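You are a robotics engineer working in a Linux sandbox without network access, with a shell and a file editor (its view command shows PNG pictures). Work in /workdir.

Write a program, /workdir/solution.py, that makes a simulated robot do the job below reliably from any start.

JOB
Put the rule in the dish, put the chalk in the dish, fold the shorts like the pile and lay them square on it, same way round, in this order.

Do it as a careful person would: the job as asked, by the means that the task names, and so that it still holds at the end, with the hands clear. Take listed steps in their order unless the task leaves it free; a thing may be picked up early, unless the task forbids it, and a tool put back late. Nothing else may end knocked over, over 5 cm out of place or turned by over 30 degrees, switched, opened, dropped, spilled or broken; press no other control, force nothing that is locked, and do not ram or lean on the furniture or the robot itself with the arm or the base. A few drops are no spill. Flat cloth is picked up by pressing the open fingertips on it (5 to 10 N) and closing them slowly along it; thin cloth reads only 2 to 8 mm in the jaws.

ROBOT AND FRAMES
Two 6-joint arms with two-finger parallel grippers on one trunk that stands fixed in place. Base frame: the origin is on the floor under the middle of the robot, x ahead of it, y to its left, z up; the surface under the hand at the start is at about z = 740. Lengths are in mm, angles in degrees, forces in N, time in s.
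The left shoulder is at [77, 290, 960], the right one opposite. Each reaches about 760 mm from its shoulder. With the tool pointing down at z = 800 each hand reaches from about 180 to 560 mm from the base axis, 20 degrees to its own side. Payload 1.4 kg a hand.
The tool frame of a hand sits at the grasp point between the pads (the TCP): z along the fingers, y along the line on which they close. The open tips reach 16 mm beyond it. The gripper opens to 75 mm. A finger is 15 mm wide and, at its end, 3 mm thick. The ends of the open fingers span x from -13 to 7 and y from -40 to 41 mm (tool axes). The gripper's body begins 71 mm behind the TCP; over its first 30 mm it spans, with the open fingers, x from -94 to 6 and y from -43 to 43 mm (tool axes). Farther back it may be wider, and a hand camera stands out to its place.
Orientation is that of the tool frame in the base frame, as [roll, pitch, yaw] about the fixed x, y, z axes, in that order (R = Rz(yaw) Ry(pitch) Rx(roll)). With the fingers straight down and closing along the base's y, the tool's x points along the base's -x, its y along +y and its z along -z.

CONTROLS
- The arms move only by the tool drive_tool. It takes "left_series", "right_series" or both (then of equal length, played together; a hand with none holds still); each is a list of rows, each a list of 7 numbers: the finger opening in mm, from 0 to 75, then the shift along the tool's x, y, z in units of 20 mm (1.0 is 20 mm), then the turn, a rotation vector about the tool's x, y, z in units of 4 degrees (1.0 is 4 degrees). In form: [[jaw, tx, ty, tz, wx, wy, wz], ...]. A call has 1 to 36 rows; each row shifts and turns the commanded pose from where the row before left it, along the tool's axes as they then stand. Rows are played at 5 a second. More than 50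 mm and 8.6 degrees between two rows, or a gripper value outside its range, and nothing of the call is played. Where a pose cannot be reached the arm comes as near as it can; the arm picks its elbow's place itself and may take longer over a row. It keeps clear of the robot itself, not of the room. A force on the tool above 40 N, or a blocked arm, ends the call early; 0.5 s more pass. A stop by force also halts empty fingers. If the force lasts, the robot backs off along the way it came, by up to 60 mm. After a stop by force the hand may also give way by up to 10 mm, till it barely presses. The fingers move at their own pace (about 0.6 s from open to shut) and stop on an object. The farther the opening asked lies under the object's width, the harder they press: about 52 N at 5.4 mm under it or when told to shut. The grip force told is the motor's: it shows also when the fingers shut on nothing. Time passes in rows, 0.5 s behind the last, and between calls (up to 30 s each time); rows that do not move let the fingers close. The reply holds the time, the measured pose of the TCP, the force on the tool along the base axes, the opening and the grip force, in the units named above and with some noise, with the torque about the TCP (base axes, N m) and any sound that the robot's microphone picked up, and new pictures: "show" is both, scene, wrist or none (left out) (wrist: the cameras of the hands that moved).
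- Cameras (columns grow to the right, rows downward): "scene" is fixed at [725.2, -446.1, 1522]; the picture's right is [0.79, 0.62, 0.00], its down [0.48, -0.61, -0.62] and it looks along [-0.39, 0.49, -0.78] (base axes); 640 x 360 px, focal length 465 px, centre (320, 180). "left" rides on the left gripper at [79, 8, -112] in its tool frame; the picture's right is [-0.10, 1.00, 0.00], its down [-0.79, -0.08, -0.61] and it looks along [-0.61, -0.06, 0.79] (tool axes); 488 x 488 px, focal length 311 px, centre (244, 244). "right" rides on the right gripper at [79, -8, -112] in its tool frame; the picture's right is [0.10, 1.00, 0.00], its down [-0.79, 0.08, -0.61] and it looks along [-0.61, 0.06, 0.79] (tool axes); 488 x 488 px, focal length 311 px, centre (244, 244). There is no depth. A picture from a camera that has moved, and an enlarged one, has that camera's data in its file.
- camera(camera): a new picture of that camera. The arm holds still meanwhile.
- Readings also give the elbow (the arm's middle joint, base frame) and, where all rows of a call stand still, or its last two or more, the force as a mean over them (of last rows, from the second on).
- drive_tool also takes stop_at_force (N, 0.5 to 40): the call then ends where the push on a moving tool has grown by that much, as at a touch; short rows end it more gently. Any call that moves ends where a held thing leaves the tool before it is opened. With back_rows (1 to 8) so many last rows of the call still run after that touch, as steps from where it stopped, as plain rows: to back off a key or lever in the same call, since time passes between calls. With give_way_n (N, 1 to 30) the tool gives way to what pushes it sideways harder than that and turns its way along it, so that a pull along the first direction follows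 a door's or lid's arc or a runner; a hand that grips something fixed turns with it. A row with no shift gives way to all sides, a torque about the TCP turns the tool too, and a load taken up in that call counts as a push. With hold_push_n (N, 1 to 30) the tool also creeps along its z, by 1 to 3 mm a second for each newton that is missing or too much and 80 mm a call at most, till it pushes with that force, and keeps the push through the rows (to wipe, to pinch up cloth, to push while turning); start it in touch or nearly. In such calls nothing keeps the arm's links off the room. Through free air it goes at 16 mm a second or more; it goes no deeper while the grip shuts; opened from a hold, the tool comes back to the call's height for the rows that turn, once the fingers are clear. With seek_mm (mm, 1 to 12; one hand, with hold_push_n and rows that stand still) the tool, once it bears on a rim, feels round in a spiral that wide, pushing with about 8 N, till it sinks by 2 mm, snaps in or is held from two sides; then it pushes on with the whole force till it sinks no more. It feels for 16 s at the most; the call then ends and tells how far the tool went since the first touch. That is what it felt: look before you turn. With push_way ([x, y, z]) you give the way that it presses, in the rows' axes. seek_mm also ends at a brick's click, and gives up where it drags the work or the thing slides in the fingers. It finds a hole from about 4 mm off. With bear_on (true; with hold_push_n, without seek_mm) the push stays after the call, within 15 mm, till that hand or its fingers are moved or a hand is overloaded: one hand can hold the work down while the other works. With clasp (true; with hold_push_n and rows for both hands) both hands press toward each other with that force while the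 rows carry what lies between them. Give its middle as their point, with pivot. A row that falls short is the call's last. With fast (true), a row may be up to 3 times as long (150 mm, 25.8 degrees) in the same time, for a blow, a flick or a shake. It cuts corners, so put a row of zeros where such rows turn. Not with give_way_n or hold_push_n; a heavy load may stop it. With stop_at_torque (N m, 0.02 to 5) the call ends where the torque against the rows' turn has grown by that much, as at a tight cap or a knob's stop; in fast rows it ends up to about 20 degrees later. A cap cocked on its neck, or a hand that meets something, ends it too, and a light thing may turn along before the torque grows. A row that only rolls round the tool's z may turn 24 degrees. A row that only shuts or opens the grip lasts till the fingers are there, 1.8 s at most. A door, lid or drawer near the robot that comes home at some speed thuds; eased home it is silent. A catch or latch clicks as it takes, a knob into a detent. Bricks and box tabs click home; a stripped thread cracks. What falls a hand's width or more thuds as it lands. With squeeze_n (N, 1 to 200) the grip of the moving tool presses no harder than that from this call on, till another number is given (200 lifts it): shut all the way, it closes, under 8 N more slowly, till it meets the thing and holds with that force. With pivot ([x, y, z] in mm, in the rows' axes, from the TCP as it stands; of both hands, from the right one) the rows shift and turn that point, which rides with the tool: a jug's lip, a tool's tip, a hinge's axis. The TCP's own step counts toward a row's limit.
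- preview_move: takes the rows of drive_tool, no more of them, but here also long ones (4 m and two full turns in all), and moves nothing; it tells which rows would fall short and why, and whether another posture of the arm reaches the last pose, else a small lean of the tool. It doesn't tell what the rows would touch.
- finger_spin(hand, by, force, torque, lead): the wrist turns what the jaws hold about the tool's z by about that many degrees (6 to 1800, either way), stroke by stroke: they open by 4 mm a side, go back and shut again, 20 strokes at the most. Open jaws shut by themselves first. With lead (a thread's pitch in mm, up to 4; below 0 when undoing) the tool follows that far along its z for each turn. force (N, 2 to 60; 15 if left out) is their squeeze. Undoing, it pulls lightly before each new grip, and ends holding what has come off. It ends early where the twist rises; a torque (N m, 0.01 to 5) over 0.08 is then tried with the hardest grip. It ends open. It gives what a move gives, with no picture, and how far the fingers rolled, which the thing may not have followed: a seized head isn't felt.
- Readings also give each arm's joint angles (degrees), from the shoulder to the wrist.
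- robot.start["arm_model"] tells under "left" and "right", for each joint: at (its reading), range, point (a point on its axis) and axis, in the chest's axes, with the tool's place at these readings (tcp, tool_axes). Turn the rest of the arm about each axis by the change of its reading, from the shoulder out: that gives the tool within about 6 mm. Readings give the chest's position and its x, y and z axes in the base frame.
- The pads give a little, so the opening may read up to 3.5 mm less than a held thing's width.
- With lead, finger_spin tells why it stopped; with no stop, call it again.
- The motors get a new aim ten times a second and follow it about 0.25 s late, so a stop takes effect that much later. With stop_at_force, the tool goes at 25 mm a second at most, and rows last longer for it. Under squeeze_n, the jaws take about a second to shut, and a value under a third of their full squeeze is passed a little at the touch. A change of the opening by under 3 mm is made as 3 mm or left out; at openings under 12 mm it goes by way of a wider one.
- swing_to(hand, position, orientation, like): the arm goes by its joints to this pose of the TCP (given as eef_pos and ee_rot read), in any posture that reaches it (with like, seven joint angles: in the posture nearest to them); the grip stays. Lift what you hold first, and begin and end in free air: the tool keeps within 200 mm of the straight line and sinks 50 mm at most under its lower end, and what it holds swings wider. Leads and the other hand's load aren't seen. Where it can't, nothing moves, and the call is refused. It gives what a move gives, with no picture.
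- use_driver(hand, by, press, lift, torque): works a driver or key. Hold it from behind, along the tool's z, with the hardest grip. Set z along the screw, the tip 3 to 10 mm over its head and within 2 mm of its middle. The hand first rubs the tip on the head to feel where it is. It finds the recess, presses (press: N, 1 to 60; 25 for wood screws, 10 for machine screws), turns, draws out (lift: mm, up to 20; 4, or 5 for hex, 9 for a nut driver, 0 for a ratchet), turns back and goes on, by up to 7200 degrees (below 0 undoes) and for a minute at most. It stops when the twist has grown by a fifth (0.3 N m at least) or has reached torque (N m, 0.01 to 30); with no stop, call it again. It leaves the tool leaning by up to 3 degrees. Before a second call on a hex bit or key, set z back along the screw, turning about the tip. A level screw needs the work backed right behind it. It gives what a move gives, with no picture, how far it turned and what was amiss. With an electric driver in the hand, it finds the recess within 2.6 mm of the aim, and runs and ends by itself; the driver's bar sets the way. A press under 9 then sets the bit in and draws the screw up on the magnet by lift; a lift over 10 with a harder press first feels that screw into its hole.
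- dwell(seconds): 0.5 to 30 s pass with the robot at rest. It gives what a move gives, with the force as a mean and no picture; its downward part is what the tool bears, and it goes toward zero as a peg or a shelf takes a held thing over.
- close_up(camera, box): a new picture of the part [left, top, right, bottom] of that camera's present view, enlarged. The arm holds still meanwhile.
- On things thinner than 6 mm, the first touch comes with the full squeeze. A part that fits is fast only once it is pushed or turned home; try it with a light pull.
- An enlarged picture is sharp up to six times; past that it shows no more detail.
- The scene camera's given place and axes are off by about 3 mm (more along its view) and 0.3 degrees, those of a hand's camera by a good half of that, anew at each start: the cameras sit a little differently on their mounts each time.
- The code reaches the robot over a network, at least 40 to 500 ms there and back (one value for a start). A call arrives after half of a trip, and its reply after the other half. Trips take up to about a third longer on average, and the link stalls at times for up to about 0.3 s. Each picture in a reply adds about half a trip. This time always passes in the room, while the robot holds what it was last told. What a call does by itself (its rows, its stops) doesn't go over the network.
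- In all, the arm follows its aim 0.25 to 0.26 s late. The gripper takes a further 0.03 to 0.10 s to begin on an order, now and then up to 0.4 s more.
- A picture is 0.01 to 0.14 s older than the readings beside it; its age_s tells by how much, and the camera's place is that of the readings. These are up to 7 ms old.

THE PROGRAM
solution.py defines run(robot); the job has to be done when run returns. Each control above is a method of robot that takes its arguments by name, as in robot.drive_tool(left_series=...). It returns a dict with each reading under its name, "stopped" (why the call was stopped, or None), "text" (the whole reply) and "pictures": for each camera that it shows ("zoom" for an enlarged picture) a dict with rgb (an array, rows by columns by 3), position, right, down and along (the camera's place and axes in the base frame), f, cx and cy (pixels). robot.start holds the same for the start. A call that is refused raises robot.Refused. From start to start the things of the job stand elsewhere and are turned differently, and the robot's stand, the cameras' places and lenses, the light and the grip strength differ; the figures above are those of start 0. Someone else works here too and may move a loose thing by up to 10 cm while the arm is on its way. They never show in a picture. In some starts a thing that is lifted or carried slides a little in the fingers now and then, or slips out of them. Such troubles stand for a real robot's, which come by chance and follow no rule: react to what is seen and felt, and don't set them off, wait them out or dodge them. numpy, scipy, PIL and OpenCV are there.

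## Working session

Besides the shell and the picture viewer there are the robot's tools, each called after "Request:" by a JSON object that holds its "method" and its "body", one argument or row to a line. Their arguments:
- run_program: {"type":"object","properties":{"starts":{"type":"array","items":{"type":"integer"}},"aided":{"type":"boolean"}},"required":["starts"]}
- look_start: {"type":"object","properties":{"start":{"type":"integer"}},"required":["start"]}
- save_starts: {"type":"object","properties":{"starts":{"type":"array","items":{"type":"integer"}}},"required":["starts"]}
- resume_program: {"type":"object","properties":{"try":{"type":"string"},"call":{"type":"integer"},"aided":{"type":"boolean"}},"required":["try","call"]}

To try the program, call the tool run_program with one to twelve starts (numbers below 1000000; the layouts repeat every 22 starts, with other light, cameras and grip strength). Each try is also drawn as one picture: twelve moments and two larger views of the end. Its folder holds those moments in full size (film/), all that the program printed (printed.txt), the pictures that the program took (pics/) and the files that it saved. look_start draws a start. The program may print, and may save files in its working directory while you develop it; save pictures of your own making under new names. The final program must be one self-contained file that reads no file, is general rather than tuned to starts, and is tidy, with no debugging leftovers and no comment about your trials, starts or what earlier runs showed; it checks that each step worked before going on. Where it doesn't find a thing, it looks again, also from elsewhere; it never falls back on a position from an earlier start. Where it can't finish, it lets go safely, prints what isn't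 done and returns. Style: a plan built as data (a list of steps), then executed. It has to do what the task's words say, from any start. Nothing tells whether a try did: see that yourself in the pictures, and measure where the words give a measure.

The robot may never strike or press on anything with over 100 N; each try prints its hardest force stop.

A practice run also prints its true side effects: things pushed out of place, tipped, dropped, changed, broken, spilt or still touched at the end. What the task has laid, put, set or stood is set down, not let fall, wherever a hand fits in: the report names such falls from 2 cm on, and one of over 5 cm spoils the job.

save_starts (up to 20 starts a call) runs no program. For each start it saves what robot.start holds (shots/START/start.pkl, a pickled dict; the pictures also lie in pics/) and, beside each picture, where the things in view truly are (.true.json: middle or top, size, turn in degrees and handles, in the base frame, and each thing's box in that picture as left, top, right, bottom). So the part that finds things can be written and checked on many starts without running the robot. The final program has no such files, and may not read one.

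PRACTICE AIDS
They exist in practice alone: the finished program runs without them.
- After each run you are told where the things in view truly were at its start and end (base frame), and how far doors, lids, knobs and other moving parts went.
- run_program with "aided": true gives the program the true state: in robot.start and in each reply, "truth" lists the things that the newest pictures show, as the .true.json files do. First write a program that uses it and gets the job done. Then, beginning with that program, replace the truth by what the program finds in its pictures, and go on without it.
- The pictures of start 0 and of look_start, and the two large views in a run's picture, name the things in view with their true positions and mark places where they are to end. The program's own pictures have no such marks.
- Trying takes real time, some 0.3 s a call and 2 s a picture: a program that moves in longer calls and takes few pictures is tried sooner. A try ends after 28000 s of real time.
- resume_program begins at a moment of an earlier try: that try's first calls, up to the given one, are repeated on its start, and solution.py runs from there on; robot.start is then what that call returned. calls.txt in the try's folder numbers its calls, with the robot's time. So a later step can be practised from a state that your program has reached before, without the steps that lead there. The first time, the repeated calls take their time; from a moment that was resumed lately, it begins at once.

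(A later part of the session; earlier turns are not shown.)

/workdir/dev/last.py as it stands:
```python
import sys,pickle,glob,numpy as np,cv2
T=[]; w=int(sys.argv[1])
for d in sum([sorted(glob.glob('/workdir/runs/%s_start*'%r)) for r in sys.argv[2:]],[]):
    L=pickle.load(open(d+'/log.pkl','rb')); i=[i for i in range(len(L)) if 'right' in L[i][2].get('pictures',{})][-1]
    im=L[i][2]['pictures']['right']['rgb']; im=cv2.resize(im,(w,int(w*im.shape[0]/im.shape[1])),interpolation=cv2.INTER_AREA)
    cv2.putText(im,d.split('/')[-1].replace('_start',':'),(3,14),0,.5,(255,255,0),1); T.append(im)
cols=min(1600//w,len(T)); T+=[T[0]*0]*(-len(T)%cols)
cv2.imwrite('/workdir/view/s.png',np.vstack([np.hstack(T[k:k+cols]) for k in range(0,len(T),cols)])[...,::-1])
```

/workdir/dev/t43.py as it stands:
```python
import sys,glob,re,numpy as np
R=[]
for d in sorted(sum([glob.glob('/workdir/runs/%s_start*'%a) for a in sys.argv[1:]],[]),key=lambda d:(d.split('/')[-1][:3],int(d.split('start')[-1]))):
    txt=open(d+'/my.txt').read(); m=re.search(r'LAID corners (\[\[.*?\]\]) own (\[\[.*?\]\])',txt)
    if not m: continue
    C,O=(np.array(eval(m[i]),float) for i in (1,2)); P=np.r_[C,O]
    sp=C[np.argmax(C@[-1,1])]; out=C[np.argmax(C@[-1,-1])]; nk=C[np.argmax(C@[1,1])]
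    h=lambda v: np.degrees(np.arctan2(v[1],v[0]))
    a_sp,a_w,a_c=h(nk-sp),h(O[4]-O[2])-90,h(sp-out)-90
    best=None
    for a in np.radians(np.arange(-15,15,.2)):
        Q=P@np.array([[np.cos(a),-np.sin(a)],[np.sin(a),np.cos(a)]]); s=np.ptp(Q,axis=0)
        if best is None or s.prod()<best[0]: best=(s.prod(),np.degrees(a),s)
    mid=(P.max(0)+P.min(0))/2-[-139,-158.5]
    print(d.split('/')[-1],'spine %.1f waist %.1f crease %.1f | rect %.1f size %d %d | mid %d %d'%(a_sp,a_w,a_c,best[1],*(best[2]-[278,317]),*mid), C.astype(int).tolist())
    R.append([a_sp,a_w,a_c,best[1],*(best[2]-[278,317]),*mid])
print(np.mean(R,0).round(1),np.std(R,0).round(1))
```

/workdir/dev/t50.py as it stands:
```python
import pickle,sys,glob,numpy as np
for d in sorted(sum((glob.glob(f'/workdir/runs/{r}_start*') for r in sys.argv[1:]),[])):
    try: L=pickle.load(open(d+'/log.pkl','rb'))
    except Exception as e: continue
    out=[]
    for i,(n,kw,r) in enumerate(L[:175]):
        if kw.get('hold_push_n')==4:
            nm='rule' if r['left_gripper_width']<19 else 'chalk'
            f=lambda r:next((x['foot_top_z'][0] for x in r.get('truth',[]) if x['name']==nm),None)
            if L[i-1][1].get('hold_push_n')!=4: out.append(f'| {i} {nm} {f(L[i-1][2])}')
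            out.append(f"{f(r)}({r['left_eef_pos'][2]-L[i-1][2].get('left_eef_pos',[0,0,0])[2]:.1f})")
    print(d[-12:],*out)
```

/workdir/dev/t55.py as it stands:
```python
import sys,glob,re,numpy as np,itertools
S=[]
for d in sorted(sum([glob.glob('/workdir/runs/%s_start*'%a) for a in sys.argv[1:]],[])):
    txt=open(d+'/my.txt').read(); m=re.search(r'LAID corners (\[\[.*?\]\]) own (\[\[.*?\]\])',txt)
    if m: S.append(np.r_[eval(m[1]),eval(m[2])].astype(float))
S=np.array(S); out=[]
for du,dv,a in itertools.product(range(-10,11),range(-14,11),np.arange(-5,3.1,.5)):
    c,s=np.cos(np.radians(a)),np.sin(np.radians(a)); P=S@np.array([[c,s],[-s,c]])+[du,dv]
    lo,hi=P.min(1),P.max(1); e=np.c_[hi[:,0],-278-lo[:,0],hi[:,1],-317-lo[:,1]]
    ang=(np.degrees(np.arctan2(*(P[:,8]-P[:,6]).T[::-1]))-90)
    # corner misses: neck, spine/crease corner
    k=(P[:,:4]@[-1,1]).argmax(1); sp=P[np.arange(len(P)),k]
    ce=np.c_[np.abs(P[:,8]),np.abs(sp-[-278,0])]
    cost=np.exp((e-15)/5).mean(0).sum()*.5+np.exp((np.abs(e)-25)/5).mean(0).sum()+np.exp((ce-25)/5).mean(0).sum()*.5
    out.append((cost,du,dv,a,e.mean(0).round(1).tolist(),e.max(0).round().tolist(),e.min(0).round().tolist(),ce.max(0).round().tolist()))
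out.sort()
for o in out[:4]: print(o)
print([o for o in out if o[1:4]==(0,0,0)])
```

Request:
{"method": "run_program", "body": {
  "starts": [40,62,34,56,52,57,61,45,47,48,50,54],
  "aided": true
}}

```text
start 40: the program ran to its end; ended at 578 s after 290 calls; force stops 0; side effects: none; picture: runs/055_start40/film.png
truly, at the start (base frame, mm): rule middle [530.0, 338.0, 751.0], turned 17.0 degrees; crew dish top [345.0, 335.0, 744.0], turned -91.0 degrees; chalk middle [656.0, 228.0, 751.0], turned -162.0 degrees; work shorts middle [518.0, -110.0, 743.0], its own corners (two of the hem, then the upper outer ends) [[309.0, 227.0, 746.0], [253.0, -405.0, 746.0], [741.0, -329.0, 747.0], [775.0, 63.0, 751.0]], the middle of its top edge [759.0, -131.0, 742.0], 100% lying open; dish middle [345.0, 335.0, 754.0], turned -91.0 degrees
truly, at the end (base frame, mm): rule middle [345.0, 315.0, 755.0], turned 0.0 degrees; crew dish top [346.0, 335.0, 744.0], turned -91.0 degrees; chalk middle [340.0, 360.0, 755.0], turned 179.0 degrees; work shorts middle [479.0, -574.0, 782.0], its own corners (two of the hem, then the upper outer ends) [[545.0, -716.0, 773.0], [566.0, -746.0, 773.0], [622.0, -655.0, 776.0], [613.0, -635.0, 791.0]], the middle of its top edge [634.0, -459.0, 780.0], 31% lying open; dish middle [346.0, 335.0, 754.0], turned -91.0 degrees; folded shorts middle [489.0, -598.0, 764.0], turned -97.0 degrees; folded shorts middle [472.0, -589.0, 748.0], turned -100.0 degrees

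start 62: the program ran to its end; ended at 541 s after 306 calls; force stops 0; side effects: none; picture: runs/055_start62/film.png
truly, at the start (base frame, mm): rule middle [530.0, 338.0, 751.0], turned 17.0 degrees; crew dish top [345.0, 335.0, 744.0], turned -91.0 degrees; chalk middle [656.0, 228.0, 751.0], turned -162.0 degrees; work shorts middle [518.0, -110.0, 743.0], its own corners (two of the hem, then the upper outer ends) [[309.0, 227.0, 746.0], [253.0, -405.0, 746.0], [741.0, -329.0, 747.0], [775.0, 63.0, 751.0]], the middle of its top edge [759.0, -131.0, 742.0], 100% lying open; dish middle [345.0, 335.0, 754.0], turned -91.0 degrees
truly, at the end (base frame, mm): rule middle [343.0, 313.0, 755.0], turned 0.0 degrees; crew dish top [346.0, 335.0, 744.0], turned -91.0 degrees; chalk middle [344.0, 355.0, 755.0], turned 179.0 degrees; work shorts middle [480.0, -576.0, 782.0], its own corners (two of the hem, then the upper outer ends) [[527.0, -731.0, 773.0], [540.0, -761.0, 770.0], [623.0, -659.0, 775.0], [615.0, -645.0, 790.0]], the middle of its top edge [643.0, -465.0, 784.0], 31% lying open; dish middle [346.0, 335.0, 754.0], turned -91.0 degrees; folded shorts middle [489.0, -598.0, 764.0], turned -97.0 degrees; folded shorts middle [472.0, -589.0, 748.0], turned -100.0 degrees

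start 34: the program ran to its end; ended at 516 s after 298 calls; force stops 0; side effects: none; picture: runs/055_start34/film.png
truly, at the start (base frame, mm): rule middle [494.0, 162.0, 751.0], turned -37.0 degrees; crew dish top [257.0, 96.0, 744.0], turned -90.0 degrees; chalk middle [501.0, 14.0, 751.0], turned 19.0 degrees; work shorts middle [418.0, -310.0, 743.0], its own corners (two of the hem, then the upper outer ends) [[209.0, 27.0, 746.0], [153.0, -605.0, 746.0], [641.0, -528.0, 747.0], [675.0, -137.0, 751.0]], the middle of its top edge [659.0, -331.0, 742.0], 100% lying open; dish middle [257.0, 96.0, 754.0], turned -90.0 degrees
truly, at the end (base frame, mm): rule middle [271.0, 73.0, 755.0], turned 0.0 degrees; crew dish top [257.0, 96.0, 744.0], turned -90.0 degrees; chalk middle [278.0, 123.0, 755.0], turned 1.0 degrees; work shorts middle [412.0, -781.0, 782.0], its own corners (two of the hem, then the upper outer ends) [[450.0, -941.0, 773.0], [446.0, -970.0, 777.0], [550.0, -860.0, 775.0], [533.0, -876.0, 788.0]], the middle of its top edge [580.0, -686.0, 787.0], 30% lying open; folded shorts middle [426.0, -817.0, 764.0], turned -108.0 degrees; folded shorts middle [417.0, -802.0, 748.0], turned -110.0 degrees; dish middle [257.0, 96.0, 754.0], turned -90.0 degrees

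start 56: the program ran to its end; ended at 548 s after 300 calls; force stops 0; side effects: none; picture: runs/055_start56/film.png
truly, at the start (base frame, mm): rule middle [494.0, 162.0, 751.0], turned -37.0 degrees; crew dish top [257.0, 96.0, 744.0], turned -90.0 degrees; chalk middle [501.0, 13.0, 751.0], turned 19.0 degrees; work shorts middle [418.0, -310.0, 743.0], its own corners (two of the hem, then the upper outer ends) [[209.0, 27.0, 746.0], [153.0, -605.0, 746.0], [641.0, -529.0, 747.0], [675.0, -137.0, 751.0]], the middle of its top edge [659.0, -331.0, 742.0], 100% lying open; dish middle [257.0, 96.0, 754.0], turned -90.0 degrees
truly, at the end (base frame, mm): rule middle [273.0, 71.0, 755.0], turned 0.0 degrees; crew dish top [257.0, 96.0, 744.0], turned -90.0 degrees; chalk middle [278.0, 122.0, 755.0], turned 1.0 degrees; work shorts middle [412.0, -779.0, 782.0], its own corners (two of the hem, then the upper outer ends) [[434.0, -928.0, 773.0], [449.0, -966.0, 781.0], [552.0, -860.0, 775.0], [539.0, -872.0, 797.0]], the middle of its top edge [585.0, -682.0, 785.0], 30% lying open; folded shorts middle [425.0, -818.0, 764.0], turned -108.0 degrees; dish middle [257.0, 96.0, 754.0], turned -90.0 degrees

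start 52: the program ran to its end; ended at 465 s after 245 calls; force stops 0; side effects: none; picture: runs/055_start52/film.png
truly, at the start (base frame, mm): rule middle [501.0, 187.0, 751.0], turned -96.0 degrees; crew dish top [354.0, 227.0, 744.0], turned -69.0 degrees; chalk middle [657.0, 239.0, 751.0], turned 46.0 degrees; work shorts middle [518.0, -210.0, 743.0], its own corners (two of the hem, then the upper outer ends) [[309.0, 127.0, 746.0], [253.0, -505.0, 746.0], [741.0, -428.0, 747.0], [775.0, -37.0, 751.0]], the middle of its top edge [759.0, -231.0, 742.0], 100% lying open; dish middle [354.0, 227.0, 754.0], turned -69.0 degrees
truly, at the end (base frame, mm): rule middle [359.0, 208.0, 755.0], turned 20.0 degrees; crew dish top [354.0, 228.0, 744.0], turned -69.0 degrees; chalk middle [346.0, 249.0, 755.0], turned 21.0 degrees; work shorts middle [435.0, -729.0, 782.0], its own corners (two of the hem, then the upper outer ends) [[509.0, -869.0, 773.0], [526.0, -907.0, 769.0], [593.0, -783.0, 778.0], [581.0, -771.0, 791.0]], the middle of its top edge [578.0, -588.0, 780.0], 32% lying open; dish middle [354.0, 228.0, 754.0], turned -69.0 degrees; folded shorts middle [457.0, -749.0, 764.0], turned -89.0 degrees; folded shorts middle [437.0, -752.0, 748.0], turned -91.0 degrees

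start 57: the program ran to its end; ended at 408 s after 251 calls; force stops 0; side effects: none; picture: runs/055_start57/film.png
truly, at the start (base frame, mm): rule middle [511.0, 176.0, 751.0], turned -79.0 degrees; crew dish top [379.0, 224.0, 744.0], turned -97.0 degrees; chalk middle [648.0, 224.0, 751.0], turned 158.0 degrees; work shorts middle [518.0, -210.0, 743.0], its own corners (two of the hem, then the upper outer ends) [[309.0, 127.0, 746.0], [253.0, -505.0, 746.0], [741.0, -429.0, 747.0], [775.0, -37.0, 751.0]], the middle of its top edge [759.0, -231.0, 742.0], 100% lying open; dish middle [379.0, 224.0, 754.0], turned -97.0 degrees
truly, at the end (base frame, mm): rule middle [373.0, 202.0, 755.0], turned -7.0 degrees; crew dish top [379.0, 224.0, 744.0], turned -97.0 degrees; chalk middle [386.0, 249.0, 755.0], turned 172.0 degrees; work shorts middle [461.0, -710.0, 781.0], its own corners (two of the hem, then the upper outer ends) [[515.0, -862.0, 773.0], [530.0, -887.0, 763.0], [618.0, -766.0, 776.0], [604.0, -765.0, 796.0]], the middle of its top edge [614.0, -574.0, 786.0], 31% lying open; folded shorts middle [472.0, -729.0, 764.0], turned -91.0 degrees; dish middle [379.0, 224.0, 754.0], turned -97.0 degrees; folded shorts middle [452.0, -730.0, 748.0], turned -93.0 degrees

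start 61: the program ran to its end; ended at 442 s after 263 calls; force stops 0; side effects: none; picture: runs/055_start61/film.png
truly, at the start (base frame, mm): rule middle [414.0, 109.0, 751.0], turned -93.0 degrees; crew dish top [276.0, 115.0, 744.0], turned -97.0 degrees; chalk middle [483.0, 79.0, 751.0], turned -121.0 degrees; work shorts middle [418.0, -310.0, 743.0], its own corners (two of the hem, then the upper outer ends) [[209.0, 27.0, 746.0], [153.0, -605.0, 746.0], [641.0, -529.0, 747.0], [675.0, -137.0, 751.0]], the middle of its top edge [659.0, -331.0, 742.0], 100% lying open; dish middle [276.0, 115.0, 754.0], turned -97.0 degrees
truly, at the end (base frame, mm): rule middle [271.0, 91.0, 755.0], turned -8.0 degrees; crew dish top [276.0, 115.0, 744.0], turned -97.0 degrees; chalk middle [281.0, 136.0, 755.0], turned 173.0 degrees; work shorts middle [349.0, -786.0, 782.0], its own corners (two of the hem, then the upper outer ends) [[405.0, -950.0, 774.0], [414.0, -960.0, 782.0], [496.0, -843.0, 772.0], [486.0, -862.0, 790.0]], the middle of its top edge [502.0, -667.0, 789.0], 30% lying open; folded shorts middle [353.0, -804.0, 764.0], turned -93.0 degrees; folded shorts middle [333.0, -800.0, 748.0], turned -96.0 degrees; dish middle [276.0, 115.0, 754.0], turned -97.0 degrees

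start 45: the program ran to its end; ended at 450 s after 262 calls; force stops 0; side effects: none; picture: runs/055_start45/film.png
truly, at the start (base frame, mm): rule middle [445.0, 169.0, 751.0], turned -74.0 degrees; crew dish top [302.0, 200.0, 744.0], turned -68.0 degrees; chalk middle [596.0, 212.0, 751.0], turned 155.0 degrees; work shorts middle [468.0, -260.0, 743.0], its own corners (two of the hem, then the upper outer ends) [[259.0, 77.0, 746.0], [203.0, -555.0, 746.0], [691.0, -478.0, 747.0], [725.0, -87.0, 751.0]], the middle of its top edge [709.0, -281.0, 742.0], 100% lying open; dish middle [302.0, 200.0, 754.0], turned -68.0 degrees
truly, at the end (base frame, mm): rule middle [309.0, 178.0, 755.0], turned 22.0 degrees; crew dish top [302.0, 200.0, 744.0], turned -68.0 degrees; chalk middle [293.0, 223.0, 755.0], turned -158.0 degrees; work shorts middle [446.0, -722.0, 781.0], its own corners (two of the hem, then the upper outer ends) [[498.0, -895.0, 777.0], [517.0, -897.0, 780.0], [597.0, -768.0, 773.0], [587.0, -787.0, 793.0]], the middle of its top edge [593.0, -592.0, 792.0], 31% lying open; folded shorts middle [454.0, -745.0, 764.0], turned -94.0 degrees; dish middle [302.0, 200.0, 754.0], turned -68.0 degrees; folded shorts middle [434.0, -741.0, 748.0], turned -96.0 degrees

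start 47: the program ran to its end; ended at 402 s after 261 calls; force stops 0; side effects: none; picture: runs/055_start47/film.png
truly, at the start (base frame, mm): rule middle [464.0, 37.0, 751.0], turned 145.0 degrees; crew dish top [281.0, 158.0, 744.0], turned -112.0 degrees; chalk middle [546.0, 201.0, 751.0], turned -170.0 degrees; work shorts middle [418.0, -310.0, 743.0], its own corners (two of the hem, then the upper outer ends) [[209.0, 27.0, 746.0], [153.0, -605.0, 746.0], [641.0, -529.0, 747.0], [675.0, -137.0, 751.0]], the middle of its top edge [659.0, -331.0, 742.0], 100% lying open; dish middle [281.0, 158.0, 754.0], turned -112.0 degrees
truly, at the end (base frame, mm): rule middle [274.0, 136.0, 755.0], turned 157.0 degrees; crew dish top [281.0, 158.0, 744.0], turned -112.0 degrees; chalk middle [295.0, 179.0, 755.0], turned 158.0 degrees; work shorts middle [400.0, -801.0, 782.0], its own corners (two of the hem, then the upper outer ends) [[478.0, -951.0, 773.0], [490.0, -964.0, 780.0], [556.0, -837.0, 773.0], [548.0, -864.0, 786.0]], the middle of its top edge [541.0, -668.0, 790.0], 31% lying open; folded shorts middle [414.0, -811.0, 764.0], turned -84.0 degrees; folded shorts middle [395.0, -811.0, 748.0], turned -87.0 degrees; dish middle [281.0, 158.0, 754.0], turned -112.0 degrees

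start 48: the program ran to its end; ended at 434 s after 276 calls; force stops 0; side effects: none; picture: runs/055_start48/film.png
truly, at the start (base frame, mm): rule middle [508.0, 259.0, 751.0], turned -159.0 degrees; crew dish top [315.0, 178.0, 744.0], turned -119.0 degrees; chalk middle [603.0, 122.0, 751.0], turned -26.0 degrees; work shorts middle [468.0, -260.0, 743.0], its own corners (two of the hem, then the upper outer ends) [[259.0, 77.0, 746.0], [203.0, -555.0, 746.0], [691.0, -479.0, 747.0], [725.0, -87.0, 751.0]], the middle of its top edge [709.0, -281.0, 742.0], 100% lying open; dish middle [315.0, 178.0, 754.0], turned -119.0 degrees
truly, at the end (base frame, mm): rule middle [305.0, 156.0, 755.0], turned 151.0 degrees; crew dish top [315.0, 178.0, 744.0], turned -119.0 degrees; chalk middle [331.0, 199.0, 755.0], turned -30.0 degrees; work shorts middle [410.0, -765.0, 782.0], its own corners (two of the hem, then the upper outer ends) [[470.0, -935.0, 774.0], [491.0, -930.0, 773.0], [568.0, -804.0, 774.0], [554.0, -835.0, 786.0]], the middle of its top edge [560.0, -641.0, 791.0], 32% lying open; dish middle [315.0, 178.0, 754.0], turned -119.0 degrees; folded shorts middle [429.0, -788.0, 764.0], turned -95.0 degrees; folded shorts middle [410.0, -781.0, 748.0], turned -98.0 degrees

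start 50: the program ran to its end; ended at 468 s after 269 calls; force stops 0; side effects: none; picture: runs/055_start50/film.png
truly, at the start (base frame, mm): rule middle [520.0, 220.0, 751.0], turned -138.0 degrees; crew dish top [286.0, 237.0, 744.0], turned -90.0 degrees; chalk middle [699.0, 60.0, 751.0], turned -175.0 degrees; work shorts middle [468.0, -210.0, 743.0], its own corners (two of the hem, then the upper outer ends) [[259.0, 127.0, 746.0], [203.0, -505.0, 746.0], [691.0, -429.0, 747.0], [725.0, -37.0, 751.0]], the middle of its top edge [709.0, -231.0, 742.0], 100% lying open; dish middle [286.0, 237.0, 754.0], turned -90.0 degrees
truly, at the end (base frame, mm): rule middle [288.0, 216.0, 755.0], turned -179.0 degrees; crew dish top [286.0, 237.0, 744.0], turned -90.0 degrees; chalk middle [293.0, 260.0, 755.0], turned -180.0 degrees; work shorts middle [431.0, -707.0, 782.0], its own corners (two of the hem, then the upper outer ends) [[492.0, -828.0, 773.0], [497.0, -901.0, 767.0], [581.0, -775.0, 777.0], [568.0, -765.0, 802.0]], the middle of its top edge [587.0, -582.0, 785.0], 31% lying open; dish middle [286.0, 237.0, 754.0], turned -90.0 degrees; folded shorts middle [446.0, -730.0, 764.0], turned -95.0 degrees; folded shorts middle [427.0, -723.0, 748.0], turned -98.0 degrees

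start 54: the program ran to its end; ended at 399 s after 247 calls; force stops 0; side effects: none; picture: runs/055_start54/film.png
truly, at the start (base frame, mm): rule middle [484.0, 188.0, 751.0], turned -86.0 degrees; crew dish top [304.0, 177.0, 744.0], turned -68.0 degrees; chalk middle [659.0, 54.0, 751.0], turned -69.0 degrees; work shorts middle [468.0, -260.0, 743.0], its own corners (two of the hem, then the upper outer ends) [[259.0, 77.0, 746.0], [203.0, -555.0, 746.0], [691.0, -479.0, 747.0], [725.0, -87.0, 751.0]], the middle of its top edge [709.0, -281.0, 742.0], 100% lying open; dish middle [304.0, 177.0, 754.0], turned -68.0 degrees
truly, at the end (base frame, mm): rule middle [314.0, 158.0, 755.0], turned 22.0 degrees; crew dish top [304.0, 177.0, 744.0], turned -68.0 degrees; chalk middle [295.0, 201.0, 755.0], turned 22.0 degrees; work shorts middle [504.0, -763.0, 782.0], its own corners (two of the hem, then the upper outer ends) [[597.0, -906.0, 773.0], [607.0, -926.0, 776.0], [659.0, -785.0, 775.0], [651.0, -801.0, 797.0]], the middle of its top edge [624.0, -609.0, 792.0], 30% lying open; folded shorts middle [522.0, -780.0, 764.0], turned -82.0 degrees; dish middle [304.0, 177.0, 754.0], turned -68.0 degrees; folded shorts middle [504.0, -779.0, 748.0], turned -85.0 degrees
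```

```bash
cd /workdir; python3 dev/score.py 055; python3 dev/t43.py 055; python3 dev/t55.py 055; python3 dev/t50.py 055; python3 dev/last.py 400 055
```

```text
055:34  out waist  -8 crease   3 spine  20 hem -19 | size  -5   1 ang  6.1 margin  -5 | under  29 top 805 neck [-33  14] | S1 [5, 8, -9, -10] S2hem [-76, -303] | [-10.2 -5. ] 0.1 275 pile F(607.2 -709.2 -18.0)
055:40  out waist   0 crease  -4 spine   0 hem -21 | size  -4 -21 ang  2.7 margin   4 | under  36 top 808 neck [-12  -3] | S1 [12, 29, -14, 27] S2hem [-55, -296] | [-1.1 -2.5] -0.5 275 pile F(646.3 -457.6 -7.0)
055:45  out waist   5 crease  -3 spine  12 hem -11 | size   2   1 ang  5.3 margin   3 | under  19 top 801 neck [-11   4] | S1 [17, 1, -15, -14] S2hem [-69, -296] | [-1.6 0.5] 0.1 277 pile F(603.7 -596.6 -4.0)
055:47  out waist   2 crease   8 spine -16 hem   2 | size  10 -14 ang -1.9 margin   7 | under  18 top 809 neck [  2 -30] | S1 [20, -5, -14, -16] S2hem [-81, -297] | [-3.3 -0.2] -0.7 275 pile F(535.7 -638.8 6.0)
055:48  out waist   1 crease   7 spine  12 hem -16 | size   8  -4 ang  5.7 margin   3 | under  20 top 801 neck [-21  -1] | S1 [20, -15, -20, -19] S2hem [-86, -287] | [ 0.7 -2.5] -0.4 271 pile F(581.3 -642.2 -5.0)
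055:50  out waist  -1 crease -10 spine   1 hem   7 | size -11   8 ang  2.9 margin   8 | under  72 top 812 neck [-11   1] | S1 [2, 65, -6, 23] S2hem [-75, -322] | [ 2.1 -2.2] -0.6 274 pile F(598.3 -584.2 -5.0)
055:52  out waist  -4 crease   0 spine   1 hem   1 | size  -4   2 ang  3.1 margin  14 | under  42 top 811 neck [-15   0] | S1 [23, 19, -12, 18] S2hem [-82, -315] | [-1.5 -4.3] -0.2 275 pile F(593.2 -588.1 1.0)
055:54  out waist  -4 crease   2 spine  -1 hem  -2 | size  -2  -3 ang  2.1 margin  13 | under  22 top 811 neck [-14  -3] | S1 [20, 5, -5, 5] S2hem [-82, -314] | [0.2 1.6] -0.4 276 pile F(637.6 -603.7 8.0)
055:56  out waist  -5 crease   2 spine  24 hem -25 | size  -3  -1 ang  7.2 margin  -9 | under  41 top 810 neck [-29  20] | S1 [9, 37, -6, -3] S2hem [-78, -311] | [-4. -1.9] 0.2 277 pile F(606.2 -710.2 -18.0)
055:57  out waist   8 crease   2 spine  -1 hem  -2 | size  10  -3 ang  2.2 margin   7 | under  28 top 807 neck [ 0 -1] | S1 [19, 13, -14, 16] S2hem [-89, -313] | [-5.  0.7] 0.3 271 pile F(613.7 -573.0 -1.0)
055:61  out waist   6 crease  -2 spine  -6 hem  -6 | size   4 -12 ang  0.4 margin   9 | under  12 top 800 neck [  3 -14] | S1 [10, 2, -8, -6] S2hem [-64, -284] | [ 5.1 -3.5] -0.8 277 pile F(500.1 -653.0 -3.0)
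055:62  out waist   1 crease -13 spine  -3 hem  -3 | size -12  -6 ang -0.1 margin  12 | under  32 top 807 neck [-2 -8] | S1 [15, 24, -11, 18] S2hem [-68, -306] | [0.2 0.4] -0.2 277 pile F(646.3 -457.6 -7.0)
mean [ 0.1 -0.7  3.6 -7.9 -0.6 -4.3  3.   5.5] sd [ 4.6  6.  10.9  9.8  7.2  7.6  2.6  6.6]
055_start34 spine 5.6 waist 8.1 crease 1.0 | rect 1.0 size -7 0 | mid -5 19 [[-73, -298], [-35, 20], [-281, -4], [-276, -277]]
055_start40 spine 2.6 waist 3.5 crease 4.1 | rect 3.4 size -15 -19 | mid 2 10 [[-45, -296], [-13, 0], [-274, -12], [-254, -290]]
055_start45 spine 7.1 waist 5.2 crease -1.6 | rect -1.6 size 0 2 | mid 4 11 [[-66, -306], [-12, 12], [-268, -20], [-275, -278]]
055_start47 spine -1.1 waist -0.7 crease -5.8 | rect -5.8 size -1 -12 | mid -3 -9 [[-286, -280], [-79, -319], [2, -21], [-259, -16]]
055_start48 spine 6.5 waist 7.8 crease 1.5 | rect 1.6 size 4 -5 | mid -3 14 [[-278, -289], [-65, -295], [-22, 12], [-285, -18]]
055_start50 spine 2.9 waist 3.0 crease 0.2 | rect 0.2 size -11 7 | mid 4 -3 [[-73, -324], [-11, 1], [-268, -12], [-267, -287]]
055_start52 spine 3.3 waist 3.2 crease 1.7 | rect 1.8 size -9 0 | mid -2 0 [[-270, -290], [-73, -318], [-15, 1], [-278, -14]]
055_start54 spine 1.4 waist 3.2 crease -3.6 | rect -3.6 size -8 0 | mid -3 0 [[-280, -277], [-75, -315], [-16, -1], [-263, -7]]
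055_start56 spine 7.7 waist 7.6 crease 1.5 | rect 1.6 size -7 -2 | mid -3 24 [[-70, -292], [-30, 24], [-280, -10], [-273, -269]]
055_start57 spine 2.0 waist 2.4 crease -3.8 | rect -3.8 size 4 1 | mid 3 0 [[-280, -268], [-72, -309], [0, -1], [-263, -10]]
055_start61 spine 1.5 waist 1.0 crease -3.3 | rect -3.2 size -1 -8 | mid 4 0 [[-70, -311], [1, -6], [-261, -13], [-276, -277]]
055_start62 spine -0.9 waist 0.9 crease -1.4 | rect -1.4 size -14 -8 | mid 7 0 [[-69, -314], [0, -7], [-258, -3], [-265, -283]]
[ 3.2  3.8 -0.8 -0.8 -5.7 -3.8  0.4  5.8] [2.8 2.8 2.8 2.7 6.4 7.2 3.9 9.6]
(np.float64(1.1380542280758326), 4, -4, np.float64(-1.0), [1.3, -1.9, 0.6, -5.2], [9.0, 9.0, 21.0, 10.0], [-7.0, -12.0, -15.0, -22.0], [29.0, 34.0, 24.0, 19.0])
(np.float64(1.1402958156597869), 4, -4, np.float64(-1.5), [0.1, -0.3, 1.1, -5.9], [7.0, 11.0, 21.0, 9.0], [-8.0, -10.0, -13.0, -23.0], [29.0, 34.0, 24.0, 17.0])
(np.float64(1.1421070890547735), 5, -4, np.float64(-1.5), [1.1, -1.3, 1.1, -5.9], [8.0, 10.0, 21.0, 9.0], [-7.0, -11.0, -13.0, -23.0], [28.0, 34.0, 25.0, 17.0])
(np.float64(1.1443866935771374), 3, -4, np.float64(-1.0), [0.3, -0.9, 0.6, -5.2], [8.0, 10.0, 21.0, 10.0], [-8.0, -11.0, -15.0, -22.0], [30.0, 34.0, 23.0, 19.0])
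[(np.float64(1.450910319541532), 0, 0, np.float64(0.0), [0.1, -0.7, 3.6, -7.9], [8.0, 8.0, 24.0, 7.0], [-8.0, -13.0, -16.0, -25.0], [33.0, 30.0, 20.0, 20.0])]
/055_start34 | 66 rule 756.0 745.0(-11.5) 744.0(-1.7) | 94 chalk 744.0 744.0(-3.2)
/055_start40 | 63 rule 760.0 751.0(-9.2) 744.0(-7.3) 744.0(0.3) | 83 chalk 755.0 744.0(-12.2) 744.0(1.3)
/055_start45 | 62 rule 758.0 749.0(-9.5) 744.0(-4.6) 744.0(0.0) | 91 chalk 744.0 744.0(-0.8)
/055_start47 | 65 rule 757.0 748.0(-9.5) 744.0(-6.3) 744.0(0.0) | 93 chalk 758.0 750.0(-8.3) 744.0(-7.2) 744.0(0.4)
/055_start48 | 62 rule 759.0 748.0(-10.3) 744.0(-4.9) 744.0(0.1) | 82 chalk 753.0 744.0(-10.5) 744.0(0.2)
/055_start50 | 64 rule 755.0 746.0(-8.9) 744.0(-2.5) | 96 chalk 744.0 744.0(-4.7) 744.0(-0.1)
/055_start52 | 62 rule 759.0 746.0(-13.4) 744.0(-3.0) | 85 chalk 757.0 744.0(-13.5) 744.0(0.1)
/055_start54 | 62 rule 758.0 746.0(-11.5) 744.0(-2.5) | 84 chalk 744.0 744.0(0.2)
/055_start56 | 64 rule 757.0 745.0(-12.4) 744.0(-0.8) | 91 chalk 752.0 744.0(-9.7) 744.0(-0.4)
/055_start57 | 63 rule 758.0 745.0(-12.2) 744.0(-2.4) | 84 chalk 753.0 744.0(-10.7) 744.0(0.6)
/055_start61 | 62 rule 758.0 746.0(-11.4) 744.0(-3.1) | 91 chalk 759.0 748.0(-10.4) 744.0(-4.5) 744.0(-0.1)
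/055_start62 | 63 rule 760.0 749.0(-11.0) 744.0(-6.0) 744.0(0.1) | 89 chalk 757.0 744.0(-14.2) 746.0(2.8)
```

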